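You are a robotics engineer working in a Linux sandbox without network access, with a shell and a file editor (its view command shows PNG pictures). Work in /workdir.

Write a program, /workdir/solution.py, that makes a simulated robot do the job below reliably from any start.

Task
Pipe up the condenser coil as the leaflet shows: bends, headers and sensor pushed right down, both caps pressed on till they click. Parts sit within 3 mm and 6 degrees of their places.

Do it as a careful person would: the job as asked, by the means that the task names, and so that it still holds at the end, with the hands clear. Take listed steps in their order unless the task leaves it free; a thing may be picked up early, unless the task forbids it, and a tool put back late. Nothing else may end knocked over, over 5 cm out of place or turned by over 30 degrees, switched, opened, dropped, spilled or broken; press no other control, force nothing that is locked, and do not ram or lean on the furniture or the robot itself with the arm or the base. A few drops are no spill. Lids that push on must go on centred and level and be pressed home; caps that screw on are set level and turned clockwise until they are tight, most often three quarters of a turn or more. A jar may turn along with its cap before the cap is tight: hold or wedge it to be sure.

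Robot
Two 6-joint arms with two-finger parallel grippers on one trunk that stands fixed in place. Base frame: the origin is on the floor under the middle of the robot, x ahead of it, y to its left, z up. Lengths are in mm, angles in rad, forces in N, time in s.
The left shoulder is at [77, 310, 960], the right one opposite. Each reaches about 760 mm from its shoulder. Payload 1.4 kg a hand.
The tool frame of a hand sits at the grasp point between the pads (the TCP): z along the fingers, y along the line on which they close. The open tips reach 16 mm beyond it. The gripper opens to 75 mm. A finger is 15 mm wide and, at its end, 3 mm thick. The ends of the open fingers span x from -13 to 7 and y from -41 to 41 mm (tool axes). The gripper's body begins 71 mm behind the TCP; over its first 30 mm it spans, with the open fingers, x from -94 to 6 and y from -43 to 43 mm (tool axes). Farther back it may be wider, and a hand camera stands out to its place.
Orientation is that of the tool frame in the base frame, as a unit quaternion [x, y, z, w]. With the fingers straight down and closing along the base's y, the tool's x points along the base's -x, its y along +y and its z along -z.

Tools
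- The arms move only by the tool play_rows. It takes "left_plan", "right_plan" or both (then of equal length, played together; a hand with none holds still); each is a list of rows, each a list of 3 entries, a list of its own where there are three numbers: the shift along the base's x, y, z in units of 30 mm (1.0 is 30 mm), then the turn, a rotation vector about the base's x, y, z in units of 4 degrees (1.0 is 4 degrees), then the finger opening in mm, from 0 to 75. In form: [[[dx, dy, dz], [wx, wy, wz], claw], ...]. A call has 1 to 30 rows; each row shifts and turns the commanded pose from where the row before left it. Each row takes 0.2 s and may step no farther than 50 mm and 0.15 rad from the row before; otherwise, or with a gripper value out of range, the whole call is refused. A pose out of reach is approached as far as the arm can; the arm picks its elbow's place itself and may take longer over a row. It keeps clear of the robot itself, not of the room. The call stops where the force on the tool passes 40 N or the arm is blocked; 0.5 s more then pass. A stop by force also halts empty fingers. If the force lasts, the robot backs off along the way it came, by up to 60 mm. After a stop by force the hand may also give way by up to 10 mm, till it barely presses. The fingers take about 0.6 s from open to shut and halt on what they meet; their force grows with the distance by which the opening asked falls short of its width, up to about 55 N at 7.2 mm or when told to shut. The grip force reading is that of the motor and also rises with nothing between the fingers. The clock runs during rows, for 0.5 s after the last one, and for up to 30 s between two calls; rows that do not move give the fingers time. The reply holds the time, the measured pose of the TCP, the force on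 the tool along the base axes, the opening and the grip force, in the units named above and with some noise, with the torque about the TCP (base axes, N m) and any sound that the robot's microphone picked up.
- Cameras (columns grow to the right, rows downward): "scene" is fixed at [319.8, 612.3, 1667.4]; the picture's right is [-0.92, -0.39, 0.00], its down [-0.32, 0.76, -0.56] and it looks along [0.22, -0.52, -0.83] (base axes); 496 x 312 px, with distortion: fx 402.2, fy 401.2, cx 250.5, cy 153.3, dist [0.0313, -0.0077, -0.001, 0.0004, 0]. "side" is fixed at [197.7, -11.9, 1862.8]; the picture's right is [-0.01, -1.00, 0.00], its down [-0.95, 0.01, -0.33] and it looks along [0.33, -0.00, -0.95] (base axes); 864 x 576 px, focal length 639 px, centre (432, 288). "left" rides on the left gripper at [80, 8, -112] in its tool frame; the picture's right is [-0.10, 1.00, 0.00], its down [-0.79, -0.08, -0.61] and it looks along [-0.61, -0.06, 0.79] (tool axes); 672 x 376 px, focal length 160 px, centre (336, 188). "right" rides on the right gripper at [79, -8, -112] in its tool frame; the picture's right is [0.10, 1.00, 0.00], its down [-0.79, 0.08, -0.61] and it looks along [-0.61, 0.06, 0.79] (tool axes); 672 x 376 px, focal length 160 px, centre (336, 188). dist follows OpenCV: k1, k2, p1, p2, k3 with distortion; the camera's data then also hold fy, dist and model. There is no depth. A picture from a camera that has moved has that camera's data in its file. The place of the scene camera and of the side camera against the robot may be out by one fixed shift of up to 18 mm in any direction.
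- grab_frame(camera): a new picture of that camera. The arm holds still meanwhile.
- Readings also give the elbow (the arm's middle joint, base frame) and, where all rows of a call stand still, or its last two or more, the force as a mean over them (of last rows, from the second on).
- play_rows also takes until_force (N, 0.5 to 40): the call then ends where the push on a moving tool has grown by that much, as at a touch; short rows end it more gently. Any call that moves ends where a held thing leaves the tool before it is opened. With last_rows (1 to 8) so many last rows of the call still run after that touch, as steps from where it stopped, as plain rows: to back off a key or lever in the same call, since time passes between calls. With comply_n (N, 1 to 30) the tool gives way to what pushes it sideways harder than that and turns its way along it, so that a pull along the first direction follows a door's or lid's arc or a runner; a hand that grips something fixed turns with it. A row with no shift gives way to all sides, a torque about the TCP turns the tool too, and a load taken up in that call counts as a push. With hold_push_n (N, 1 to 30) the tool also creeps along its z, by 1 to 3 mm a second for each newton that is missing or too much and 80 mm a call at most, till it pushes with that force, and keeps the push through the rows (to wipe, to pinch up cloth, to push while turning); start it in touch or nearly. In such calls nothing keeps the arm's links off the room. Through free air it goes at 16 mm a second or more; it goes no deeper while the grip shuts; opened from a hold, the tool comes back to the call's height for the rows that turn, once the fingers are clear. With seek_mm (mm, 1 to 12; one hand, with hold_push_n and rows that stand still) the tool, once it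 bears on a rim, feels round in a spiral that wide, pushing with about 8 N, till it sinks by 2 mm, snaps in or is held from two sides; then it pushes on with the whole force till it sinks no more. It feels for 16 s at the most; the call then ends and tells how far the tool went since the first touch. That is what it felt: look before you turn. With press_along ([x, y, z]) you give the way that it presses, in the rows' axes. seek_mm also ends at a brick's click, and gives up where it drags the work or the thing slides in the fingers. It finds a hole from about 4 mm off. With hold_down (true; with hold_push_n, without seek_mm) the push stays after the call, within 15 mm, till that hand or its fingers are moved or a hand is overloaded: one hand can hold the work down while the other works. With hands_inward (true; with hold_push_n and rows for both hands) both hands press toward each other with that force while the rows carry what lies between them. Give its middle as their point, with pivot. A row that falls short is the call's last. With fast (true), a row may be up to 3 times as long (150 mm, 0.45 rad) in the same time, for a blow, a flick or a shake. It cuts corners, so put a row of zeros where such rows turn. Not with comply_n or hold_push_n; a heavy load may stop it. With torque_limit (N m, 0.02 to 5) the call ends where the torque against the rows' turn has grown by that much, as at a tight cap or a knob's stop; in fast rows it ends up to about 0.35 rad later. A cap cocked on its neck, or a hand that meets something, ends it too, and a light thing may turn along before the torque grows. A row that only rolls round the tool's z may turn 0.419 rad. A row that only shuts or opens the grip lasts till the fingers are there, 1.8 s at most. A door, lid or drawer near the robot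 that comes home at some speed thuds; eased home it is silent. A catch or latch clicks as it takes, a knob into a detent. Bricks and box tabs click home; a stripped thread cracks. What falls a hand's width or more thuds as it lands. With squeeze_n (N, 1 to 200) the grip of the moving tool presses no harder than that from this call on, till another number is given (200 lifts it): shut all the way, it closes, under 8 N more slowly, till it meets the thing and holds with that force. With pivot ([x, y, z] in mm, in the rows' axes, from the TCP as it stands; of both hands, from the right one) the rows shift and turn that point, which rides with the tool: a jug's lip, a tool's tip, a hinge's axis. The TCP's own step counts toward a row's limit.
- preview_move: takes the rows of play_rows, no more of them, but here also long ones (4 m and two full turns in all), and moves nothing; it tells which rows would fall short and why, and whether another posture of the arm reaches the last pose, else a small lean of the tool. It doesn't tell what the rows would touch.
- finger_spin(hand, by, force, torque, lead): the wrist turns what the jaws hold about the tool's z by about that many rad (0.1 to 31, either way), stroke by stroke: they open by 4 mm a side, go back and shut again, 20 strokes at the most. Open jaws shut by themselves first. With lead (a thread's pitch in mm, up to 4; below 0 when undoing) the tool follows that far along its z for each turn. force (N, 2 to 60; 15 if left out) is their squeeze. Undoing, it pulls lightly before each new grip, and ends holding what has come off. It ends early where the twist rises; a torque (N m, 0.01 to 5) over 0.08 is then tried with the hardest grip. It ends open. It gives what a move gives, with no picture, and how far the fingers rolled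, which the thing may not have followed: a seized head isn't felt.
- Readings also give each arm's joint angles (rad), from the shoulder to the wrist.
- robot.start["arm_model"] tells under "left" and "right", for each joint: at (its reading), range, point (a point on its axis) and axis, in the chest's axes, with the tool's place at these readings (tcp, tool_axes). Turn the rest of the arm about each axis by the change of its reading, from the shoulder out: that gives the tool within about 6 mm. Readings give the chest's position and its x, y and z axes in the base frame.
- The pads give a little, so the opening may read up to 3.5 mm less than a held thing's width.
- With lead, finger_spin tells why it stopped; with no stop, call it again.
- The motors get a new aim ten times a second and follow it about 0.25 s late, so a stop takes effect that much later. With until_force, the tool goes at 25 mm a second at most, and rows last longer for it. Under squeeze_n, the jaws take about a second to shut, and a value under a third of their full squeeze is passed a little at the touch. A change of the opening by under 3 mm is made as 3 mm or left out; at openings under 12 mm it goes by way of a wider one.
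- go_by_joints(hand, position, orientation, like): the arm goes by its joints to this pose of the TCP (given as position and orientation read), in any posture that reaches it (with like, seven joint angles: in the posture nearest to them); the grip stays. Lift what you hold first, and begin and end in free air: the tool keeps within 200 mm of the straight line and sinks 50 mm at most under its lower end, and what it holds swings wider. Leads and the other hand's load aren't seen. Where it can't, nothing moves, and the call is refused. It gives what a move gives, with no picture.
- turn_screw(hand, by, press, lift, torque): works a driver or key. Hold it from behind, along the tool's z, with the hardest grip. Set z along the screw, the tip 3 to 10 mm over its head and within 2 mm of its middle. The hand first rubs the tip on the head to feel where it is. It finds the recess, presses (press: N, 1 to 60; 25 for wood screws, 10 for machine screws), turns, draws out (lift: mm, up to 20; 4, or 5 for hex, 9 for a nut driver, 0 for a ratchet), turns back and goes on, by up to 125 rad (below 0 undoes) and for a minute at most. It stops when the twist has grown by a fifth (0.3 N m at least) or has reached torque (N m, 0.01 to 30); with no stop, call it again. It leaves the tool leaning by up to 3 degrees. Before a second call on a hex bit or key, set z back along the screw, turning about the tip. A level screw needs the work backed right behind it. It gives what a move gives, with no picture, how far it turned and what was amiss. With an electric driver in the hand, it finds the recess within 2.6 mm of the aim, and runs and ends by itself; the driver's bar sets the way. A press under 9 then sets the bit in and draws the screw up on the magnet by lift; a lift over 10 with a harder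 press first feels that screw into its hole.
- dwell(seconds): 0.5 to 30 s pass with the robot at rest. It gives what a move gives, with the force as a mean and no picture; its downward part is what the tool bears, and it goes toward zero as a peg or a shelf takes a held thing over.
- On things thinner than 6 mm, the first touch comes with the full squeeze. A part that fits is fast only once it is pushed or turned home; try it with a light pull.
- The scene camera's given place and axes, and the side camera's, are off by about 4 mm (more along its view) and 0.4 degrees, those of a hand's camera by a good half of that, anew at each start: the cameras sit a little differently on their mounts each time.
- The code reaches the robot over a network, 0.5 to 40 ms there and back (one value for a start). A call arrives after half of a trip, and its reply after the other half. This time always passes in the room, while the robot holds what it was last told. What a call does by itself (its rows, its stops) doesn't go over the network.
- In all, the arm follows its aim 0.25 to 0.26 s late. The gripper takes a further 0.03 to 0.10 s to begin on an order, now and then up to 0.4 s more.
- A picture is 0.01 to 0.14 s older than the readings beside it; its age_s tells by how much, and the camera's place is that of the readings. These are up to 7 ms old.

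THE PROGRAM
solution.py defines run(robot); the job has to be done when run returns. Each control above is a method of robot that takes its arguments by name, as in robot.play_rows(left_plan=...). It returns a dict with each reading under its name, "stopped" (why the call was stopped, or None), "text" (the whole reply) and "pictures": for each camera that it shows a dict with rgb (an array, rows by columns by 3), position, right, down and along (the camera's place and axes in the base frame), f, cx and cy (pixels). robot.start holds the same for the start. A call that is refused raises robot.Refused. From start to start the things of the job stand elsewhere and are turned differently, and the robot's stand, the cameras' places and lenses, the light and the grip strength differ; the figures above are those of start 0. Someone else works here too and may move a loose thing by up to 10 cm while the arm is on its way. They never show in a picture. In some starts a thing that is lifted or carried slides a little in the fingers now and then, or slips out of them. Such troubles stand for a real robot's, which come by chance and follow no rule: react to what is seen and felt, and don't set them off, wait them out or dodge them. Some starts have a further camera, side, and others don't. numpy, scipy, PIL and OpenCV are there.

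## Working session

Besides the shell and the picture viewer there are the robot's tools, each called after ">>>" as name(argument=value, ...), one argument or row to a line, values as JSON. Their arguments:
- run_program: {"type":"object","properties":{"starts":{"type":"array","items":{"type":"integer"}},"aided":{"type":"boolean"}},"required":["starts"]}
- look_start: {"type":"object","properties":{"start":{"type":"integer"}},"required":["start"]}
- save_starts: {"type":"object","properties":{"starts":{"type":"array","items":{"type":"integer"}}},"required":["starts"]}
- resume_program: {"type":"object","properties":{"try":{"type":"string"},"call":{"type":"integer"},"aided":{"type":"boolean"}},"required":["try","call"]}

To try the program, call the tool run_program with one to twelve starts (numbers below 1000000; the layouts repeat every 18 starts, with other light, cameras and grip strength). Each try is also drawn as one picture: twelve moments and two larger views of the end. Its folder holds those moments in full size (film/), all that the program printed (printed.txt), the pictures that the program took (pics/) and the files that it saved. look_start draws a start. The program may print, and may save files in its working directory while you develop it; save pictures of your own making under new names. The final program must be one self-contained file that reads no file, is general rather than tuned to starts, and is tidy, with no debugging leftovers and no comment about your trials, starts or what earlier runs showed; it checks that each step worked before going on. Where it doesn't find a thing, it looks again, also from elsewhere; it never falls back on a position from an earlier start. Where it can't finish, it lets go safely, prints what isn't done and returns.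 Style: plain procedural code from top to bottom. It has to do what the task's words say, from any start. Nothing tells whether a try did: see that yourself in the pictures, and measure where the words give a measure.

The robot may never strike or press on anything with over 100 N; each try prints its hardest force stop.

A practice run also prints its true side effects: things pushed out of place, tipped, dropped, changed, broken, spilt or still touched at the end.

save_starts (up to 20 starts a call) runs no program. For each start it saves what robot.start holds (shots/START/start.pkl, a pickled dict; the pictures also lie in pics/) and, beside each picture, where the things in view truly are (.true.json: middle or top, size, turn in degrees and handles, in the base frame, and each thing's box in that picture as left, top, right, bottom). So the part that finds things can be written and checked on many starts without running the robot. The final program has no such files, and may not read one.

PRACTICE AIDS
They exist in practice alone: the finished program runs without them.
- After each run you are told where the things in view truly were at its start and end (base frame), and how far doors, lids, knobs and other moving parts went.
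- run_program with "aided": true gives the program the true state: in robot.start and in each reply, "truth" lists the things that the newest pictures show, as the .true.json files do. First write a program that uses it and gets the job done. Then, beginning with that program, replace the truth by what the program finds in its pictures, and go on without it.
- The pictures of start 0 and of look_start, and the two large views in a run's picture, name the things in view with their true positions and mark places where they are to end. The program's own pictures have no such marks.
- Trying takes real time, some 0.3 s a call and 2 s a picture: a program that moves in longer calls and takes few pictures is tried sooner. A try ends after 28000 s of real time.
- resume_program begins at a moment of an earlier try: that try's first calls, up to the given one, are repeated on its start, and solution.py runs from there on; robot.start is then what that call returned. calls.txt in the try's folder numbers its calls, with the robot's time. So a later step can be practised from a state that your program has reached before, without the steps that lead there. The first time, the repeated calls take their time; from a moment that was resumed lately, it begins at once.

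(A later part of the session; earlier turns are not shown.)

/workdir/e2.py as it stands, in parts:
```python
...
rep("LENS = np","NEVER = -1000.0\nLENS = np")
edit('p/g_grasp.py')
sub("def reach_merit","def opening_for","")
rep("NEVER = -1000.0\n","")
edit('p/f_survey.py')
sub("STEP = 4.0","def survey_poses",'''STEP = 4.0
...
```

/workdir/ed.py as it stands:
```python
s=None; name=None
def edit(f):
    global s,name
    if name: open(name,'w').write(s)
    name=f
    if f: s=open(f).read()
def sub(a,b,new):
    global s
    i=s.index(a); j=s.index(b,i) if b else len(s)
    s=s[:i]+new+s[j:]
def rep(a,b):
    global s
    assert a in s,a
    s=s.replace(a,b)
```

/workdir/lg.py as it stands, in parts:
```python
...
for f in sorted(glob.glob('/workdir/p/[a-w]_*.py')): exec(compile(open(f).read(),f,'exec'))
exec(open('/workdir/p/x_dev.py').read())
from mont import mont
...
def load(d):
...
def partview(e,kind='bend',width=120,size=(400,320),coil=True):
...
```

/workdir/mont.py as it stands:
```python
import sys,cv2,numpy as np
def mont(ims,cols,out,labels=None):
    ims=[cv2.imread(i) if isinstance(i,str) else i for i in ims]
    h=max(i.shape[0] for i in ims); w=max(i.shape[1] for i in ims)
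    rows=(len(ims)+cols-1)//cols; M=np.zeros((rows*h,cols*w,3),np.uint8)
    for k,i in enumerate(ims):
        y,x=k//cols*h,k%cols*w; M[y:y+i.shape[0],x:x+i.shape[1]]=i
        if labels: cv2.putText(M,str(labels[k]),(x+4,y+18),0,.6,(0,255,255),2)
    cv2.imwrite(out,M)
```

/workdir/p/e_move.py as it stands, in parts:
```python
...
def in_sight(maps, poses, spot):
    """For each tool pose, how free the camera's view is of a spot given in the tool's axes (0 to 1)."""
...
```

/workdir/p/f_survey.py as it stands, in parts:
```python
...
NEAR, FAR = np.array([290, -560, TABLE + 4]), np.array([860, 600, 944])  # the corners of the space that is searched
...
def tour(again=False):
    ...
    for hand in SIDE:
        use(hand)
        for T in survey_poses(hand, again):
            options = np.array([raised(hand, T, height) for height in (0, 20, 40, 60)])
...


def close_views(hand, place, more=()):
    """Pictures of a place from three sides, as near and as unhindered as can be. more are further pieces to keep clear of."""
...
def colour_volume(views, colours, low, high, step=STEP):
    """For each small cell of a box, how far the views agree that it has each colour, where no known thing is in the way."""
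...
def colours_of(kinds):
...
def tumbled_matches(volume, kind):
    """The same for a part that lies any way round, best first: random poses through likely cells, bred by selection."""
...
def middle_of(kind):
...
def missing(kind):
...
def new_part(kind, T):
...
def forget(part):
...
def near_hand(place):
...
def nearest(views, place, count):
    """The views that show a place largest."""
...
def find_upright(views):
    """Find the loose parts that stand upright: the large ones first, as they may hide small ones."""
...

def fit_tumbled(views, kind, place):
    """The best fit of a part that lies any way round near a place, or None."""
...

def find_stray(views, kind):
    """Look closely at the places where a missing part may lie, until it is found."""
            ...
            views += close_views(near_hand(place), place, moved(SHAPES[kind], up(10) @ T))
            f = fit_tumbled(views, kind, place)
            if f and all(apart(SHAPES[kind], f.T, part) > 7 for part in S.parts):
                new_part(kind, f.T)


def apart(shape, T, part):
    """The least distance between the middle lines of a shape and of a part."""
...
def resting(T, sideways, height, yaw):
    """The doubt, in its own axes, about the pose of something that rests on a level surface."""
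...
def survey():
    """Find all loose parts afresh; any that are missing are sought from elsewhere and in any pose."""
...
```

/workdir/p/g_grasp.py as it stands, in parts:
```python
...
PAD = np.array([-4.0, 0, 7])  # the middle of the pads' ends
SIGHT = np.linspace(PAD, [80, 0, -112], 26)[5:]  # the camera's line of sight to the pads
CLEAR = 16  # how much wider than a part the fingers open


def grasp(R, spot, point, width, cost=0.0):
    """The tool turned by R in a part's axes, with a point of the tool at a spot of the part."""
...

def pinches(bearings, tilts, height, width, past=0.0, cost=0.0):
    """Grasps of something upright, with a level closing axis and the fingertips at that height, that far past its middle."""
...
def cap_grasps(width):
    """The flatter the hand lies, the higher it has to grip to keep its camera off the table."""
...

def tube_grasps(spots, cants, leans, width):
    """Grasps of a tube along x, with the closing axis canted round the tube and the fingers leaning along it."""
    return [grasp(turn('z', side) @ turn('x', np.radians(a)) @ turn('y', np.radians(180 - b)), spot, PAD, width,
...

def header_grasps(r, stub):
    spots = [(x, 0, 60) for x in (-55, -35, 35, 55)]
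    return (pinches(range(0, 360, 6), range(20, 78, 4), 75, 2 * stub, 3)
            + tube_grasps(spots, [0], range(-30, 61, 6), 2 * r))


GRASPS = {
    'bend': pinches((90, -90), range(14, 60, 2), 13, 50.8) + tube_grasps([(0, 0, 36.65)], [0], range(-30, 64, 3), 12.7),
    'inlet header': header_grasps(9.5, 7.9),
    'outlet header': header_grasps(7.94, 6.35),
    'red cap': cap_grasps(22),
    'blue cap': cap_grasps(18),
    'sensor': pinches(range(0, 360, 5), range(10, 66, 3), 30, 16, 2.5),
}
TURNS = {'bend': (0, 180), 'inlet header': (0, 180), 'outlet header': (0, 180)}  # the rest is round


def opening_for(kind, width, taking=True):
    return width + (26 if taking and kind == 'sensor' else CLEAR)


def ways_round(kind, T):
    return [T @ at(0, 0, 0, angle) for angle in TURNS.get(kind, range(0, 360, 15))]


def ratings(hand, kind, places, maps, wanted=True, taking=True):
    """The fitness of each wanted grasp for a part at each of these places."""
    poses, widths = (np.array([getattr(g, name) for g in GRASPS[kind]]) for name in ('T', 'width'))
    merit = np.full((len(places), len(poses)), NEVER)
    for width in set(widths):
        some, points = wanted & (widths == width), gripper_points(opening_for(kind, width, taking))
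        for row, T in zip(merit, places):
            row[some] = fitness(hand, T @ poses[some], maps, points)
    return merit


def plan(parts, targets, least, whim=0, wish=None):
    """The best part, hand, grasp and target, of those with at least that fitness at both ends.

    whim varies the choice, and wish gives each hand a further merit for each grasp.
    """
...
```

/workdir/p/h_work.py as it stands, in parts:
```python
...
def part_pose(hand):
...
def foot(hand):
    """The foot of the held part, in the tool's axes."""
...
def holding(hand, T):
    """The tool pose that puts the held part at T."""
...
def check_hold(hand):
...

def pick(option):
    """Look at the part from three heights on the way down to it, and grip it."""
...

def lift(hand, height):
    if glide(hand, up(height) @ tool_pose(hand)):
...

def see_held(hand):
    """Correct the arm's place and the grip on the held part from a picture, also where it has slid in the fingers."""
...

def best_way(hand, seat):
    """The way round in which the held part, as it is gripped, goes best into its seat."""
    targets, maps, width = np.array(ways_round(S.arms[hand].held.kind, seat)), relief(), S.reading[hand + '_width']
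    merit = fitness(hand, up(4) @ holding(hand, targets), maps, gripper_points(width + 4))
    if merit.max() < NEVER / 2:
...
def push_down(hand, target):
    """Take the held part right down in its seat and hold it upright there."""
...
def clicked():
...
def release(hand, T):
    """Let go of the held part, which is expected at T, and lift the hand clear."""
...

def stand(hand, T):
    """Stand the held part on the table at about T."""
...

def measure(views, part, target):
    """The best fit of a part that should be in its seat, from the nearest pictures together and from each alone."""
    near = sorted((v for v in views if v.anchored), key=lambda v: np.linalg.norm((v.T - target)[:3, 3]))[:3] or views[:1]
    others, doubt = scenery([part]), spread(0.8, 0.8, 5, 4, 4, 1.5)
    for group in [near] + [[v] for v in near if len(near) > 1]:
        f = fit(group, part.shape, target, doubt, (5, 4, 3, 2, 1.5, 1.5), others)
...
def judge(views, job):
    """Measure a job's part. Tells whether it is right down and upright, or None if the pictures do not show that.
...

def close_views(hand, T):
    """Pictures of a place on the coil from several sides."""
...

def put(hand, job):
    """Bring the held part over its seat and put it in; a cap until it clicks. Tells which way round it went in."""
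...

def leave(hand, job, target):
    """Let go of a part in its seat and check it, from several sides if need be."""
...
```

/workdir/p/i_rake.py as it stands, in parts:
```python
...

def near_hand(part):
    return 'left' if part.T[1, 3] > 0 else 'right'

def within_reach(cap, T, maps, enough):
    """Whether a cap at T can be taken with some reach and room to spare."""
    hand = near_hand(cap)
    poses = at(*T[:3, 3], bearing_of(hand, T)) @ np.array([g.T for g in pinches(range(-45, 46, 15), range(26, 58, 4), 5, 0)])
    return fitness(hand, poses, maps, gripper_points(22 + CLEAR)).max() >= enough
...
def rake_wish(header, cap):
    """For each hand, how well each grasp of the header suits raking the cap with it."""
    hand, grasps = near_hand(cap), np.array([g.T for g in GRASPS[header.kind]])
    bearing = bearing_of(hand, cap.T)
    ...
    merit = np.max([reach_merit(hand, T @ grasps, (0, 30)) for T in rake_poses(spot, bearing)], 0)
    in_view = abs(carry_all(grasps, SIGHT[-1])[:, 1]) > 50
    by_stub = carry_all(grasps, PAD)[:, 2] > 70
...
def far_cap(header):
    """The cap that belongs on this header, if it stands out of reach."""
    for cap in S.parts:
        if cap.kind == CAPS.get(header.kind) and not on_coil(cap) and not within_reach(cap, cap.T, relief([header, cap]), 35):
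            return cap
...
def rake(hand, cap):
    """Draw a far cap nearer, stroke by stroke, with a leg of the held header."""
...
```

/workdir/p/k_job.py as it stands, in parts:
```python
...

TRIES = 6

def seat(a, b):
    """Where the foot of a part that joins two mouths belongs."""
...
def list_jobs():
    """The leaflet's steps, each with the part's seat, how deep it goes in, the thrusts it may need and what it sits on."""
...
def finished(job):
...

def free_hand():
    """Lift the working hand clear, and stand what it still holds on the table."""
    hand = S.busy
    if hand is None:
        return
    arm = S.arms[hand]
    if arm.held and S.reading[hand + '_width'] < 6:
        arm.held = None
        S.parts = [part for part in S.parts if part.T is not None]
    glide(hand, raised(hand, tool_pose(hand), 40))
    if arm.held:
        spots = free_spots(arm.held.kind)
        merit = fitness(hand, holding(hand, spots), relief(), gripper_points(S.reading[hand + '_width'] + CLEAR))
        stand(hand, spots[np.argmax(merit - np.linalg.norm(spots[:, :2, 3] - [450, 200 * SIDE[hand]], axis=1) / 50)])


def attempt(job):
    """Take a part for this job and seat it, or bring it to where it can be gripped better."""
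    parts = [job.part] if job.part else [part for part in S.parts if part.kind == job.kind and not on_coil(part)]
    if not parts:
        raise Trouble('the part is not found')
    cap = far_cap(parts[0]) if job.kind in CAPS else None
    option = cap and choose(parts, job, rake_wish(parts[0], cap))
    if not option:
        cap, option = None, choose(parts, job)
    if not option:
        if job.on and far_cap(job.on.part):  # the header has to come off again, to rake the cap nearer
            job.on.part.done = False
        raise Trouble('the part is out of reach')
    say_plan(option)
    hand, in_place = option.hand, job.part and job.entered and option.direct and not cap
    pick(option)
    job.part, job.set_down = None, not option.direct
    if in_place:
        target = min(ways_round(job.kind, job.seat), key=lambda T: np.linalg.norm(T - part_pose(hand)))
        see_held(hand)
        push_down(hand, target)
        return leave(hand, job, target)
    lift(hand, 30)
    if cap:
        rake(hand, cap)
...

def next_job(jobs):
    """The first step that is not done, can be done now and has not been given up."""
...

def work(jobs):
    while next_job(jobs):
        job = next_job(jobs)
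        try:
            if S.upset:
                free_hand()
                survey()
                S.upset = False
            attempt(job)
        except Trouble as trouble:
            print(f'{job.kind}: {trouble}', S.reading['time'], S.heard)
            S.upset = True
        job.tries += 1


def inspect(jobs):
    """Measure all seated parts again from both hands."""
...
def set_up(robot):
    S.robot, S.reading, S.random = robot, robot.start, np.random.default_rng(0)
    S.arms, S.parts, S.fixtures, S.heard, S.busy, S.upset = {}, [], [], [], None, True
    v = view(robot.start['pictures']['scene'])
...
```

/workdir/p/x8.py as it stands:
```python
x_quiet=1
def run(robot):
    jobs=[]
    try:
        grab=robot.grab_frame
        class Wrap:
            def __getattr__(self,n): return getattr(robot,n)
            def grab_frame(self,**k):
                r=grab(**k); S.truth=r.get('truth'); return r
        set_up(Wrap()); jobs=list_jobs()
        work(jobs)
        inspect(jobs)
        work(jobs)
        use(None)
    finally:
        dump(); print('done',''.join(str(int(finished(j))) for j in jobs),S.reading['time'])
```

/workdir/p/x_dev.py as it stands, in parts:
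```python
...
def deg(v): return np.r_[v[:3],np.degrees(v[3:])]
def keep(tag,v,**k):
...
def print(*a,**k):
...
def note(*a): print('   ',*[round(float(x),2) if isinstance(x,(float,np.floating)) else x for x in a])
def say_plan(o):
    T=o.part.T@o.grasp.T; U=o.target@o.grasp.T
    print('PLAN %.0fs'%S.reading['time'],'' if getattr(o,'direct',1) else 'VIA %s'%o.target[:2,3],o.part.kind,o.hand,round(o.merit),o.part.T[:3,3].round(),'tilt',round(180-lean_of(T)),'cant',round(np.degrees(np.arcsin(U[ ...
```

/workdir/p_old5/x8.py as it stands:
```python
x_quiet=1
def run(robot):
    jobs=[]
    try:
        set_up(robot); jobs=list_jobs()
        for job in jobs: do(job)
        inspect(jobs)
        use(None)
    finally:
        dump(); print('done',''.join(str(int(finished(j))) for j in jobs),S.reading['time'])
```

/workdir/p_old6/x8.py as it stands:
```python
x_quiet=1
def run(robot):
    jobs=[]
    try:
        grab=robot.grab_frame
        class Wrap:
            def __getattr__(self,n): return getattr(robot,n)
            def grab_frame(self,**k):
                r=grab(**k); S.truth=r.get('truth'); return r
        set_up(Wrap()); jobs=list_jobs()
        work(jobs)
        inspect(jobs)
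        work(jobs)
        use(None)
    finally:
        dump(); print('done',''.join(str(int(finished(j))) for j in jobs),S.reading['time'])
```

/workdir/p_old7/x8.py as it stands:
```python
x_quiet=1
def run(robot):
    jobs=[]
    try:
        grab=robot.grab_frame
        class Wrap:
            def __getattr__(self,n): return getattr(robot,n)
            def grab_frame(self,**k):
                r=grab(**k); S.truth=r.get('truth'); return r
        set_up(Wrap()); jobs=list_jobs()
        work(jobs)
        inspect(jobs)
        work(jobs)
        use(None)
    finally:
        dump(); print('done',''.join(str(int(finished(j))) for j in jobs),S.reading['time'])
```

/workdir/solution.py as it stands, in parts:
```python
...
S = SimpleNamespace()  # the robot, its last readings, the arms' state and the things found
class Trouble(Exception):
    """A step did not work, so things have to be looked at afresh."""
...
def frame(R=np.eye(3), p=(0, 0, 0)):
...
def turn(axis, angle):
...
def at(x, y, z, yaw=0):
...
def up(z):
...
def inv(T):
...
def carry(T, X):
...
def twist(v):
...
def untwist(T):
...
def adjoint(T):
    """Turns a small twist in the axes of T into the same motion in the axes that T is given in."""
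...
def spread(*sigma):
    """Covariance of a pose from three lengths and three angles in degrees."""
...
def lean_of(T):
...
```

```bash
cd /workdir; cat > e3.py <<'E'
from ed import *
edit('p/f_survey.py')
sub("def fit_tumbled","def find_stray",'''def levelled(kind, T):
    """The nearest pose in which a part stands or lies flat."""
    above = T[2, :3]
    flat = above * (abs(above) == abs(above).max() if kind in TURNS or abs(above[2]) > 0.7 else [1, 1, 0])
    return T @ frame(p=middle_of(kind)) @ twist(np.r_[0, 0, 0, np.cross(flat / np.linalg.norm(flat), above)]) @ frame(p=-middle_of(kind))


def fit_tumbled(views, kind, place):
    """The pose of a part that lies any way round near a place, or None."""
    shape, others, reaches, closest = SHAPES[kind], scenery(), (5, 4, 3, 2, 1.5, 1.5), nearest(views, place, 3)
    span = 25 + max(np.linalg.norm(X - middle_of(kind), axis=1).max() for _, X in shape)
    volume = colour_volume(nearest(views, place, 7), colours_of([kind]), np.maximum(place - span, NEAR - 3), place + span, 3)
    starts = [T for _, T in tumbled_matches(volume, kind)[:3]]
    if kind not in TURNS:
        starts += [T @ frame(turn('x', np.pi), 2 * middle_of(kind)) for T in starts]
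    if not starts:
        return None
    best = max((fit(closest, shape, T, spread(4, 4, 4, 10, 10, 10), reaches, others) for T in starts), key=worth)
    T = levelled(kind, best.T)
    flat = fit(closest, shape, T, resting(T, 3, 3, 5), reaches, others)
    note('stray', kind, best.score, best.count, best.T[:3, 3], best.T[2, :3], 'flat', flat.score, flat.count)
    best = flat if 1.15 * worth(flat) > worth(best) else best
    for v in closest: keep('stray', v, Tp=best.T, kind=kind)
    lowest = min(X[:, 2].min() for _, X in moved(shape, best.T))
    return up(max(TABLE - lowest, 0)) @ best.T if best.score > 0.45 and best.count > 40 else None


''')
rep("""            f = fit_tumbled(views, kind, place)
            if f and all(apart(SHAPES[kind], f.T, part) > 7 for part in S.parts):
                new_part(kind, f.T)
""","""            T = fit_tumbled(views, kind, place)
            if T is not None and all(apart(SHAPES[kind], T, part) > 7 for part in S.parts):
                new_part(kind, T)
""")
edit('p/g_grasp.py')
rep("SIGHT = np.linspace(PAD, [80, 0, -112], 26)[5:]  # the camera's line of sight to the pads\n","EDGE = np.array([-3.0, 0, 12.5])  # the point of the pads that can meet a thin part that lies on the table\n")
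sub("def grasp(","def pinches",'''def grasp(R, spot, point, width, cost=0.0, dip=0.0):
    """The tool turned by R in a part's axes, with a point of the tool at a spot of the part. It dips lower to grip."""
    return SimpleNamespace(T=frame(R, np.subtract(spot, R @ point)), width=width, cost=cost, dip=dip)


''')
sub("def header_grasps","def opening_for",'''def header_grasps(r, stub):
    """A header is hard to place by eye when the camera looks along it from the level of its tube."""
    grasps = pinches(range(0, 360, 6), range(20, 78, 4), 75, 2 * stub, 3)
    grasps += tube_grasps([(x, 0, 60) for x in (-55, -35, 35, 55)], range(-30, 61, 6), 2 * r)
    for g in grasps:
        g.cost += max(80 - np.linalg.norm((carry(g.T, LENS) - [0, 0, 60])[1:]), 0)
    return grasps


def across(spot, axis, width):
    """A hold on a tube: its spot, the lines along which the fingers may close, and its width."""
    return np.array(spot), ring((0, 0, 0), 1 / 1.004, axis, 60), width


GRASPS = {
    'bend': pinches((90, -90), range(14, 60, 2), 11.5, 50.8, 1.2) + tube_grasps([(0, 0, 36.65)], range(-30, 64, 3), 12.7),
    'inlet header': header_grasps(9.5, 7.9),
    'outlet header': header_grasps(7.94, 6.35),
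    'red cap': cap_grasps(21.3),
    'blue cap': cap_grasps(18),
    'sensor': pinches(range(0, 360, 5), range(10, 66, 3), 30, 15.7, 2.5),
}
HOLDS = {
    'bend': [(np.array([0, 0, 13]), np.array([[1, 0, 0], [-1, 0, 0]]), 50.8)] + [
        across((19.05 * np.cos(a), 0, 17.6 + 19.05 * np.sin(a)), (-np.sin(a), 0, np.cos(a)), 12.7) for a in np.radians(range(30, 151, 30))],
    'inlet header': [across((0, 0, 83), (0, 0, 1), 15.8)] + [across((x, 0, 60), (1, 0, 0), 19) for x in (-25, 25)],
    'outlet header': [across((0, 0, 83), (0, 0, 1), 12.7)] + [across((x, 0, 60), (1, 0, 0), 15.9) for x in (-25, 25)],
    'red cap': [across((0, 0, 10), (0, 0, 1), 21.3)],
    'blue cap': [across((0, 0, 10), (0, 0, 1), 18)],
    'sensor': [across((0, 0, 37), (0, 0, 1), 15.7)],
}
STEADY = ('bend', 'red cap', 'blue cap')  # parts that right themselves when they are stood a little askew
LYING = {'bend': 6.4, 'inlet header': 7, 'outlet header': 6.5, 'red cap': 11, 'blue cap': 9.3, 'sensor': 7.6}  # height of the foot


def fallen_grasps(part):
    """Grasps of a part that lies anyhow, with a nearly level closing axis and the fingers at any lean."""
    grasps, above = [], part.T[2, :3]
    for spot, lines, width in HOLDS[part.kind]:
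        for y in lines[abs(lines @ above) < 0.35]:
            z = (y * (y @ above) - above) / np.sqrt(1 - (y @ above) ** 2)
            grasps += [grasp(np.array([np.cross(y, z), y, z]).T @ turn('y', np.radians(-lean)), spot + 3 * above, point, width,
                             cost + 80 * abs(y @ above) + 0.1 * abs(lean), 3)
                       for lean in range(-39, 53, 3) for point, cost in ((PAD, 0), (EDGE, 12))]
    return grasps


def stances(kind, G):
    """The ways to leave a part on the table that is gripped from G (in its axes), with a merit for each."""
    roll = 0 if kind in TURNS else np.degrees(np.arctan2(G[1, 1], G[0, 1]))
    ways = [(100 - abs(a), up(TABLE) @ twist(np.r_[0, 0, 0, G[:3, 1] * np.radians(a)])) for a in ((0, 7, -7) if kind in STEADY else (0,))]
    ways += [(0, up(TABLE + LYING[kind]) @ frame(turn('x', s * np.pi / 2)) @ at(0, 0, 0, -roll)) for s in (1, -1)]
    return [(merit, T) for merit, T in ways if abs((T @ G)[2, 1]) < 0.27 and (T @ G)[2, 2] < -0.4]


def bare_table():
    return [np.full(CELLS, TABLE + gap, np.float32) for gap in GAPS]


def leaving_merit(kind, grasps):
    """For each grasp, the merit of the best way in which it can leave the part on the table."""
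    merit, points = np.full(len(grasps), NEVER), gripper_points(40)
    for k, g in enumerate(grasps):
        for bonus, T in stances(kind, g.T):
            if carry(T @ g.T, points)[:, 2].min() > TABLE + (3 if bonus else -1):
                merit[k] = max(merit[k], bonus)
    return merit


''')
rep("def tube_grasps(spots, cants, leans, width):","def tube_grasps(spots, leans, width):")
sub('    """Grasps of a tube along x, with',"def header_grasps",'''    """Grasps of a tube along x, with the fingers leaning along it."""
    return [grasp(turn('z', side) @ turn('y', np.radians(180 - lean)), spot, PAD, width, 0.15 * abs(lean) + 0.1 * abs(spot[0]))
            for spot in spots for lean in leans for side in (0, np.pi)]


''')
sub("def ratings",None,'''def ratings(hand, kind, grasps, places, maps, wanted=True, taking=True):
    """The fitness of each wanted grasp for a part at each of these places."""
    poses, widths = np.array([g.T for g in grasps]), np.array([g.width for g in grasps])
    merit = np.full((len(places), len(poses)), NEVER)
    for width in set(widths):
        points = gripper_points(opening_for(kind, width, taking))
        for row, T in zip(merit, places):
            some = wanted & (widths == width) & (abs(poses[:, :3, 1] @ T[2, :3]) < (0.4 if taking else 0.27))
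            row[some] = fitness(hand, T @ poses[some], maps, points)
    return merit


def plan(parts, grasps, targets, least, whim, wish=None):
    """The best part, hand and grasp, of those with at least that fitness at the part and at one of the targets, if any.

    whim varies the choice, and wish gives each hand a further merit for each grasp.
    """
    kind, poses, options = parts[0].kind, np.array([g.T for g in grasps]), []
    before, after = relief(taking=parts), relief(parts if len(parts) == 1 else ())
    for hand in SIDE:
        taking = ratings(hand, kind, grasps, [part.T for part in parts], before, wish[hand] > NEVER / 2 if wish else True)
        putting = ratings(hand, kind, grasps, targets, after, taking.max(0) >= least, False).max(0) if targets else least
        merit = np.where((taking >= least) & (putting >= least), taking + putting, NEVER)
        merit += S.random.normal(0, whim, merit.shape) - [g.cost for g in grasps] + (wish[hand] if wish else 0)
        for row, part in zip(merit, parts):
            row += 45 * in_sight(before, part.T @ poses, PAD) + 10 * (part.T[2, 3] < TABLE + 3)
            options.append(SimpleNamespace(merit=row.max(), part=part, hand=hand, grasp=grasps[row.argmax()], targets=targets))
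    best = max(options, key=lambda option: option.merit)
    return best if best.merit > NEVER / 2 else None


def free_spots(kind, stance=up(TABLE)):
    """Poses in which such a part can rest on the table in that stance, with room around it."""
    spots = np.array([at(x, y, 0, yaw) for x in range(370, 660, 30) for y in range(-480, 481, 30) for yaw in range(0, 360, 30)])
    around = np.vstack([ring((*X.mean(0)[:2], TABLE + 12.5), r, n=8) for _, X in moved(SHAPES[kind], stance) for r in (8, 20)])
    return spots[clearance(relief(), spots, around) == GAPS[-1]] @ stance


def handy_spots(kind, seat, least):
    """Free places on the table from which a part is taken well with the grasp that best suits its seat."""
    maps, grasps, suits = relief(), GRASPS[kind], {}
    for hand, side in SIDE.items():
        taking = ratings(hand, kind, grasps, [at(430, 250 * side, TABLE, yaw) for yaw in range(0, 360, 30)], bare_table()).max(0)
        seating = ratings(hand, kind, grasps, ways_round(kind, seat), maps, taking=False).max(0)
        worse = np.minimum(taking, seating)
        suits[hand] = np.where(worse >= least, worse - [g.cost / 2 for g in grasps], NEVER)
    hand = max(SIDE, key=lambda name: suits[name].max())
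    if suits[hand].max() == NEVER:
        return []
    g = grasps[suits[hand].argmax()]
    spots = free_spots(kind)
    merit = fitness(hand, spots @ g.T, maps, gripper_points(opening_for(kind, g.width)))
    spots, merit = spots[merit >= least], merit[merit >= least]
    merit += 20 * in_sight(maps, spots @ g.T, PAD) + S.random.uniform(0, 1, len(spots))
    return [T for spot in spots[np.argsort(-merit)[:30 if kind in TURNS else 6]] for T in ways_round(kind, spot)]


def choose(parts, job, wish=None):
    """A plan that leads straight to the seat if there is a good one, or else to a spot where the grip is changed."""
    upright = [part for part in parts if lean_of(part.T) < 9 or part is job.part and job.entered]
    fallen = [(part, fallen_grasps(part)) for part in parts if not wish and not any(part is other for other in upright)]
    ways, whim = [(least, direct) for least in (20, 0, -30) for direct in (True, False)], min(2 * job.tries, 8)
    for least, direct in sorted(ways, key=lambda way: job.set_down and not way[1]):
        option, seats = None, ways_round(job.kind, job.seat)
        if upright:
            targets = seats if direct else handy_spots(job.kind, job.seat, least)
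            option = targets and plan(upright, GRASPS[job.kind], targets, least, whim, wish)
        for part, grasps in fallen:
            if not option and direct and job.kind not in STEADY:
                option = plan([part], grasps, seats, least, whim)
            elif not option and not direct:
                option = plan([part], grasps, [], least, whim, dict.fromkeys(SIDE, leaving_merit(job.kind, grasps)))
        if option:
            option.direct = direct
            return option
    return None


''')
edit('p/h_work.py')
sub("def pick(option):","def lift(",'''def close_in(hand, part, f, g, goal, within):
    """Bring the open fingers to where goal puts them for that grasp, and fit the part again from there."""
    shake = adjoint(g.T) @ spread(0.7, 1.3, 0.7, 0.15, 0.15, 0.15) @ adjoint(g.T).T
    part.T = f.T
    settle(hand, goal, PAD, within, height=within + 0.5)
    v = glance(hand)
    f = fit([v], part.shape, f.T, f.cov + shake, (4, 3, 2, 1.5, 1.5), scenery([part]))
    keep('pre', v, Tp=f.T, kind=part.kind); note('found', f.score, f.count, deg(untwist(inv(part.T) @ f.T)))
    if f.points > 40 and f.score < 0.45:
        raise Trouble('the part is not where it was')
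    return f


def pick(option):
    """Look at the part from three heights on the way down to it, and grip it; a little deeper if the grip is poor."""
    hand, part, g = option.hand, option.part, option.grasp
    opening = opening_for(part.kind, g.width)
    use(hand)
    travel(hand, raised(hand, part.T @ g.T, 60), opening)
    v = glance(hand)
    f = search(v, part.shape, part.T, resting(part.T, 8, 2, 1), (14, 14, 0), others=scenery([part]))
    keep('pre', v, Tp=f.T, kind=part.kind); note('found', f.score, f.count, deg(untwist(inv(part.T) @ f.T)))
    if f.score < 0.45 or np.linalg.norm((f.T - part.T)[:3, 3]) > 12:
        raise Trouble('the part is not where it was')
    f = close_in(hand, part, f, g, raised(hand, f.T @ g.T, 25), 3)
    for deeper, slack in ((0, 1.85), (1.3, 2.1), (1.3, 3)):
        for _ in range(3):
            f = close_in(hand, part, f, g, up(-g.dip) @ f.T @ g.T @ up(deeper), 1.6)
            aside = carry(inv(tool_pose(hand)) @ up(-g.dip) @ f.T @ g.T @ up(deeper), PAD) - PAD
            note('aside', aside)
            if np.linalg.norm(aside * [1, 0.6, 1]) < 2:
                break
        part.grip = part.gripped = inv(tool_pose(hand) @ frame(p=(0, aside[1], 0)) @ camera_mount(hand)) @ f.T
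        width = set_fingers(hand, 0)
        note('grip', width, g.width)
        if -slack < width - g.width < 3:
            S.arms[hand].held, part.T, part.seated, part.done = part, None, False, False
            return
        set_fingers(hand, opening)
    raise Trouble('the grip missed')


''')
sub("def see_held(hand):","def best_way",'''def see_held(hand, needed=True):
    """Correct the arm's place and the grip on the held part from a picture, also where it has slid or swung in the fingers."""
    check_hold(hand)
    part, v, others = S.arms[hand].held, look(hand), scenery()
    T, pads = v.T @ part.gripped, tool_pose(hand) @ frame(p=PAD)
    A = adjoint(inv(T) @ pads)
    firm, loose, far = spread(1, 1, 1, 2, 2, 2), A @ spread(2.5, 1, 2.5, 5, 6, 5) @ A.T, (6, 4, 3, 2, 1.5, 1.5)
    if part.kind in CAPS:  # a header swings easily in the fingers, and shows it well
        f = fit([v], part.shape, v.T @ part.grip, loose, far, others, T)
    else:
        f = fit([v], part.shape, v.T @ part.grip, firm, others=others, expected=T)
    keep('held', v, Tp=f.T, kind=part.kind, gripped=T); note('held', v.anchored, untwist(S.arms[hand].drift)[:3], f.score, f.count, deg(untwist(inv(T) @ f.T)), S.reading[hand + '_width'])
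    slid = [(up(-drop) @ T, T) for drop in (-4, 0, 4, 8, 12)]
    swung = [(pads @ frame(turn('y', np.radians(a))) @ inv(pads) @ T,) * 2 for a in range(-75, 76, 15)]
    for guesses, doubt, poor, gain in ((slid, firm, 0.72, 1.25), (slid, loose, 0.55, 1.4), (swung, loose, 0.45, 1.4)):
        if f.score < poor:
            doubt = doubt + resting(T, 0, 6, 0)
            other = max((fit([v], part.shape, start, doubt, far, others, expected) for start, expected in guesses), key=worth)
            if other.score > 0.6 and worth(other) > max(gain * worth(f), 15):
                f, part.gripped = other, inv(v.T) @ other.T
            keep('slid', v, Tp=other.T, kind=part.kind); note('slid', other.score, other.count, f is other, (other.T - T)[:3, 3], deg(untwist(inv(T) @ other.T))[3:])
    if f.score > 0.3:
        part.grip = inv(v.T) @ f.T
    elif needed:
        raise Trouble('the part is not seen in the hand')


''')
rep("merit = fitness(hand, up(4) @ holding(hand, targets)","merit = fitness(hand, up(6) @ holding(hand, targets)")
sub("def stand(hand, T):","def measure",'''def resting_place(hand, handy):
    """Where to leave the held part: at one of the handy poses, else upright, else lying so that it can be raised."""
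    kind, maps, options = S.arms[hand].held.kind, relief(), []
    points = gripper_points(min(S.reading[hand + '_width'] + CLEAR, 75))
    room = cv2.distanceTransform((maps[0] <= TABLE).astype(np.uint8), cv2.DIST_L2, 3) * CELL
    groups = [(bonus, free_spots(kind, stance)) for bonus, stance in stances(kind, holding(hand, np.eye(4)))]
    for bonus, spots in groups + [(200, np.array(handy))] * bool(handy):
        i, j = ((spots[:, :2, 3] - CORNER) / CELL).astype(int).T
        merit = bonus + fitness(hand, up(0 if bonus else 5) @ holding(hand, spots), maps, points) + np.minimum(room[i, j], 80) / 4
        if not bonus:
            raising = [pointing(*carry(T, HOLDS[kind][0][0]) + [0, 0, 8], np.degrees(np.arctan2(*-T[1::-1, 2])), 35, 180) for T in spots]
            merit += np.maximum(fitness(hand, np.reshape(raising, (-1, 4, 4)), maps, points), -30) - 50
        options += zip(merit - np.linalg.norm(spots[:, :2, 3] - [430, 250 * SIDE[hand]], axis=1) / 50, spots)
    merit, T = max(options, key=lambda option: option[0], default=(NEVER, None))
    note('rest', merit, T[:3, 3] if options else 0, lean_of(T) if options else 0)
    if merit < NEVER / 2:
        raise Trouble('there is no place to leave the part')
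    return T


def stand(hand, handy=()):
    """Leave the held part on the table."""
    see_held(hand, False)
    T, part = resting_place(hand, handy), S.arms[hand].held
    travel(hand, raised(hand, holding(hand, T), 45))
    see_held(hand, False)
    settle(hand, holding(hand, up(12) @ T), foot(hand), 3)
    see_held(hand, False)
    glide(hand, holding(hand, T), 1.5, 3.5, carry(camera_mount(hand) @ part.grip, middle_of(part.kind)))
    note('stood', (part_pose(hand) - T)[:3, 3], np.degrees(part_pose(hand)[:2, 2]))
    rest = levelled(part.kind, part_pose(hand))
    release(hand, up((T - rest)[2, 3]) @ rest)


''')
sub("def close_views(hand, T):","def put(","")
sub("def leave(hand, job, target):",None,'''def check_seat(hand, job):
    """Judge a job's part from close by, and forget it if it is not seen in its seat."""
    if judge(close_views(hand, (job.on or job).seat[:3, 3] + [0, 0, 30]), job) is None:
        forget(job.part)
        job.part = None


def leave(hand, job, target):
    """Let go of a part in its seat and check it, from several sides if need be."""
    job.part, job.seat = release(hand, target), target
    job.part.seated = True
    if not judge([look(hand)], job):
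        check_seat(hand, job)
        if not job.part:
            raise Trouble('the part is not seen in its seat')


''')
rep("""    others, doubt = scenery([part]), spread(0.8, 0.8, 5, 4, 4, 1.5)
    for group in [near] + [[v] for v in near if len(near) > 1]:""","""    others, doubt = scenery([part]), spread(0.8, 0.8, 5, 4, 4, 1.5)
    for group in [near] * (len(near) > 1) + [[v] for v in near]:""")
edit('p/i_rake.py')
sub("def near_hand(part):","def within_reach","")
rep("hand = near_hand(cap)\n","hand = near_hand(cap.T[:3, 3])\n")
rep("hand, grasps = near_hand(cap),","hand, grasps = near_hand(cap.T[:3, 3]),")
rep("SIGHT[-1]","LENS")
rep("not on_coil(cap)","not cap.seated")
edit('p/k_job.py')
rep("TRIES = 6","TRIES = 10")
sub("def free_hand():","def next_job",'''def free_hand():
    """Lift the working hand clear, and leave what it still holds on the table. Tells whether a part has been lost."""
    hand = S.busy
    for _ in range(2):
        try:
            glide(hand, raised(hand, tool_pose(hand), 40))
            if S.arms[hand].held and S.reading[hand + '_width'] >= 6:
                stand(hand)
            break
        except Trouble as trouble:
            print(trouble)
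    lost, S.arms[hand].held = S.arms[hand].held, None
    if lost:
        set_fingers(hand, 75)
        forget(lost)
    return lost is not None


def recover(job):
    """After trouble with a job: free the hand, see whether a lost part has gone into the seat, and find the rest afresh."""
    if S.busy and free_hand() and (clicked() or not job.on):
        job.part = new_part(job.kind, job.seat)
        job.part.seated = True
        check_seat(S.busy, job)
    elif job.part and not job.part.done and not job.on:
        forget(job.part)
        job.part = None
    survey()


def attempt(job):
    """Take a part for this job and seat it, or bring it to where it can be gripped better."""
    parts = [job.part] if job.part else [part for part in S.parts if part.kind == job.kind and not part.seated]
    parts = [part for part in parts if part.T[2, 3] > MOUTH + PLATE - 10] or parts  # one on the coil may be in the way
    if not parts:
        raise Trouble('the part is not found')
    cap = far_cap(parts[0]) if job.kind in CAPS else None
    option = cap and choose(parts, job, rake_wish(parts[0], cap))
    if not option:
        cap, option = None, choose(parts, job)
    if not option:
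        if job.on and far_cap(job.on.part):  # the header has to come off again, to rake the cap nearer
            job.on.part.done = False
        raise Trouble('the part is out of reach')
    say_plan(option)
    hand, in_place, S.heard = option.hand, job.part and job.entered and option.direct and not cap, []
    pick(option)
    job.part, job.set_down = None, not option.direct
    if in_place:
        target = min(ways_round(job.kind, job.seat), key=lambda T: np.linalg.norm(T - part_pose(hand)))
        see_held(hand)
        push_down(hand, target)
        return leave(hand, job, target)
    lift(hand, 30)
    if cap:
        rake(hand, cap)
    if option.direct:
        leave(hand, job, put(hand, job))
    else:
        stand(hand, option.targets)


''')
sub("def work(jobs):","def inspect",'''def work(jobs):
    while next_job(jobs):
        job = next_job(jobs)
        try:
            if S.upset:
                recover(S.upset)
                S.upset = None
            if not finished(job):
                attempt(job)
        except Trouble as trouble:
            print(f'{job.kind}: {trouble}', S.reading['time'], S.heard)
            S.upset = S.upset or job
        job.tries += 1


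''')
rep("""        use(hand)
        views += close_views(hand, S.coil @ at(0, 90 * side, 20))""","""        views += close_views(hand, carry(S.coil, (0, 90 * side, 40)))""")
rep("[], [], [], None, True","[], [], [], None, None")
edit('p/x8.py')
rep("jobs=list_jobs()\n","jobs=list_jobs(); survey()\n")
edit('p/x_dev.py')
sub("def say_plan",None,'''def say_plan(o):
    T=o.part.T@o.grasp.T; U=[t@o.grasp.T for t in o.targets] or [T]; pts=gripper_points(opening_for(o.part.kind,o.grasp.width)); U=U[fitness(o.hand,np.array(U),relief([o.part]),pts).argmax()]
    print('PLAN %.0fs'%S.reading['time'],'' if getattr(o,'direct',1) else 'VIA',o.part.kind,o.hand,round(o.merit),o.part.T[:3,3].round(),'lean',round(lean_of(o.part.T)),'tilt',round((180-lean_of(T))*np.sign(-T[2,0])),'cant',round(np.degrees(np.arcsin(T[2,1]))),o.grasp.width,'margin',margin(o.hand,np.array([T,U])).round(),'gap',clearance(relief(taking=[o.part]),np.array([T,U]),pts),'sight %.1f'%in_sight(relief(taking=[o.part]),T[None],PAD)[0])
''')
edit(None)
E
python3 e3.py && ./mk.sh x_dev.py x8.py && python3 -m pyflakes solution.py 2>&1 | head; cat t2.py | head -20; cat mock.py | head -30
```

```text
python3.13: No module named pyflakes
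from lg import *
import json,time
def getviews(d):
    L=load(d); S.coil=L[0]['coil']; S.parts=[]; return [e['v'] for e in L]
if __name__=='__main__':
  ims=[]
  for s in (0,6,13,14):
    V=getviews(f'021_start{s}'); t=time.time(); vol=colour_volume(V); print(time.time()-t)
    im=np.zeros(vol.shape[:2]+(3,))
    for c,col in ((COPPER,(60,130,255)),(RED,(0,0,255)),(BLUE,(255,60,0)),(YELLOW,(0,255,255))): im=np.maximum(im,vol[...,c].max(2)[...,None]**1.5*col)
    im2=np.repeat(vol[:,:,3,SLATE,None],3,2)*255
    for i in (im,im2): ims.append(cv2.resize(i[::-1,::-1].astype(np.uint8),None,fx=2.5,fy=2.5))
  mont(ims,2,'v/a.png')
import pickle,sys,numpy as np
import solution as s
class Rb:
    Refused=Exception
    def __init__(me): me.start=pickle.load(open('shots/0/start.pkl','rb'))
    def play_rows(me,**k):
        r=dict(me.start)
        for h in s.SIDE:
            p,R=s.S.cmd[h]; r[h+'_position']=p; r[h+'_orientation']=s.Rot.from_matrix(R).as_quat(); r[h+'_joint angles']=np.insert(s.ik(h,p,R)[0],2,0)
        return r
    def grab_frame(me,camera): return me.start
s.dump=lambda:0
s.run(Rb())
```

```bash
cd /workdir; sed -i 's/jobs=list_jobs(); survey()/jobs=list_jobs(); S.upset=jobs[0]/' p/x8.py; cat > t45.py <<'E'
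# offline survey on the last full set of survey views of a run
from lg import *
import resource
def print(*a,**k): builtins.print(*a,**k)
def keep(tag,v,**k): KEPT.append((v,k))
ims=[]
for arg in sys.argv[1:]:
    d,n=arg.split(':'); L=load(d); sets=[]; last=None
    for e in L:
        if e['tag']=='s':
            if last!='s' or len(sets[-1])>=20: sets.append([])
            sets[-1].append(e)
        last=e['tag']
    E=sets[int(n)]; print('==',d,[len(s) for s in sets],E[0]['time'])
    S.coil=E[0]['coil']; S.parts=[]; S.fixtures=[]; S.random=np.random.default_rng(0); KEPT=[]
    for k,T in E[0]['parts']:
        if T is not None and T[2,3]>820: new_part(k,T).seated=True
    V=[e['v'] for e in E]; t=time.time(); find_upright(V); print('upright %.0fs'%(time.time()-t),[(k,missing(k)) for k in SHAPES if missing(k)])
    tr=[a for e in E for a in e['truth'] or [] if a['tilt']>5]
    print({(a['name'],tuple(a['centre']),a['tilt']) for a in tr})
    for kind in filter(missing,SHAPES):
        t=time.time(); M=tumbled_matches(colour_volume(V,colours_of([kind]),NEAR,FAR),kind); print(kind,'%.0fs'%(time.time()-t),[(round(m,2),carry(T,middle_of(kind)).round().tolist()) for m,T in M[:5]])
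        for m,T in M[:missing(kind)]:
            t=time.time(); KEPT=[]; T=fit_tumbled(V,kind,carry(T,middle_of(kind))); print('  %.0fs'%(time.time()-t))
            ims+=[partview(dict(v=v,Tp=k['Tp'],parts=[],coil=S.coil),kind,240 if 'header' in kind else 130,(300,240),False) for v,k in KEPT]
print(resource.getrusage(0).ru_maxrss/1000)
if ims: mont(ims[:18],6,'v/a.png')
E
python3 t45.py 027_start204:0 027_start206:1 027_start207:2 027_start211:-1 027_start209:-1 2>&1 | cut -c1-260
```

```text
== 027_start204 [12, 12] 11.1
upright 33s []
set()
== 027_start206 [12, 12, 20, 20, 20, 12, 12, 12, 20, 20, 8] 575.7
upright 17s [('bend', 1)]
{('copper coil bend', (543.0, -76.0, 746.0), 91)}
bend 7s [(np.float64(0.72), [542.0, -72.0, 746.0]), (np.float64(0.72), [542.0, -72.0, 746.0]), (np.float64(0.53), [539.0, -74.0, 758.0]), (np.float64(0.28), [431.0, -546.0, 937.0]), (np.float64(0.28), [433.0, -540.0, 938.0])]
    stray bend 0.88 579 [515.72 -72.38 746.89] [ 0.01  1.   -0.03] flat 0.87 573
Traceback (most recent call last):
  File "/workdir/t45.py", line 24, in <module>
    t=time.time(); KEPT=[]; T=fit_tumbled(V,kind,carry(T,middle_of(kind))); print('  %.0fs'%(time.time()-t))
                              ~~~~~~~~~~~^^^^^^^^^^^^^^^^^^^^^^^^^^^^^^^^^
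  File "/workdir/p/f_survey.py", line 237, in fit_tumbled
    for v in closest: keep('stray', v, Tp=best.T, kind=kind)
                      ~~~~^^^^^^^^^^^^^^^^^^^^^^^^^^^^^^^^^^
  File "<string>", line 6, in keep
AttributeError: 'types.SimpleNamespace' object has no attribute 'reading'
```

```bash
cd /workdir; sed -i 's/^ims=\[\]/import lg; lg.keep=keep; lg.print=print\nims=[]/' t45.py; python3 t45.py 027_start206:1 027_start207:2 027_start211:-1 027_start209:-1 2>&1 | sed 's/np.float64//g' | cut -c1-260; python3 -m cProfile -s tottime t45.py 027_start204:0 | head -22 | cut -c1-150
```

```text
== 027_start206 [12, 12, 20, 20, 20, 12, 12, 12, 20, 20, 8] 575.7
upright 20s [('bend', 1)]
{('copper coil bend', (543.0, -76.0, 746.0), 91)}
bend 10s [((0.72), [542.0, -72.0, 746.0]), ((0.72), [542.0, -72.0, 746.0]), ((0.53), [539.0, -74.0, 758.0]), ((0.28), [431.0, -546.0, 937.0]), ((0.28), [433.0, -540.0, 938.0])]
    stray bend 0.88 579 [515.72 -72.38 746.89] [ 0.01  1.   -0.03] flat 0.87 573
  6s
== 027_start207 [12, 12, 12, 20, 20, 20, 12] 350.0
upright 27s [('bend', 1)]
{('copper coil bend', (537.0, 141.0, 746.0), 91)}
bend 12s [((0.69), [547.0, 127.0, 744.0]), ((0.69), [549.0, 128.0, 744.0]), ((0.36), [550.0, 171.0, 820.0]), ((0.31), [380.0, -549.0, 917.0]), ((0.3), [380.0, -545.0, 925.0])]
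    stray bend 0.96 404 [520.54 127.53 747.25] [ 0.  1. -0.] flat 0.96 405
  6s
== 027_start211 [12, 20, 20, 20, 20, 20, 20, 20, 20, 20, 20, 20, 20, 20, 20] 2723.8
upright 24s [('bend', 2)]
{('copper coil bend', (441.0, 211.0, 746.0), 91), ('copper coil bend', (649.0, 39.0, 841.0), 91)}
bend 7s [((0.71), [450.0, 221.0, 747.0]), ((0.71), [649.0, 56.0, 845.0]), ((0.71), [648.0, 56.0, 845.0]), ((0.71), [648.0, 55.0, 845.0]), ((0.67), [656.0, 43.0, 837.0])]
    stray bend 0.0 0 [449.7  219.59 767.69] [ 0.7  -0.53 -0.48] flat 0.0 0
  2s
    stray bend 0.43 58 [629.14  54.02 866.7 ] [ 0.33  0.65 -0.68] flat 0.48 67
  7s
== 027_start209 [12, 12, 20, 16, 12, 12] 2212.4
    doubtful sensor 0.42 0.1 [ 469.2  -202.78  740.25]
upright 6s [('sensor', 1)]
{('yellow coil sensor', (468.0, -242.0, 748.0), 90)}
sensor 3s [((0.91), [472.0, -236.0, 750.0]), ((0.76), [394.0, -257.0, 912.0]), ((0.44), [422.0, -250.0, 855.0]), ((0.44), [422.0, -250.0, 853.0])]
    stray sensor 0.0 0 [ 458.36 -219.6   776.92] [ 0.35  0.46 -0.82] flat 0.0 0
  1s
275.436
== 027_start204 [12, 12] 11.1
upright 31s []
set()
209.464
         10003038 function calls (9986319 primitive calls) in 33.122 seconds

   Ordered by: internal time

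   ncalls  tottime  percall  cumtime  percall filename:lineno(function)
      432    4.590    0.011   17.285    0.040 c_vision.py:31(paint)
        6    4.338    0.723    4.938    0.823 f_survey.py:119(upright_matches)
  1243063    3.295    0.000    3.295    0.000 {method 'reduce' of 'numpy.ufunc' objects}
   163704    2.416    0.000    2.416    0.000 c_vision.py:13(pixels)
   204078    2.183    0.000    2.277    0.000 a_head.py:47(carry)
     2958    1.808    0.001    1.808    0.001 {remap}
        3    1.440    0.480    8.425    2.808 f_survey.py:73(colour_volume)
   124371    1.218    0.000    1.218    0.000 {convexHull}
   130642    0.792    0.000    1.890    0.000 _methods.py:117(_mean)
   272594    0.637    0.000    0.637    0.000 {method 'astype' of 'numpy.ndarray' objects}
   143458    0.613    0.000    1.186    0.000 _linalg.py:2623(norm)
   124371    0.497    0.000    0.497    0.000 {fillConvexPoly}
      360    0.410    0.001   16.105    0.045 c_vision.py:51(outline)
```

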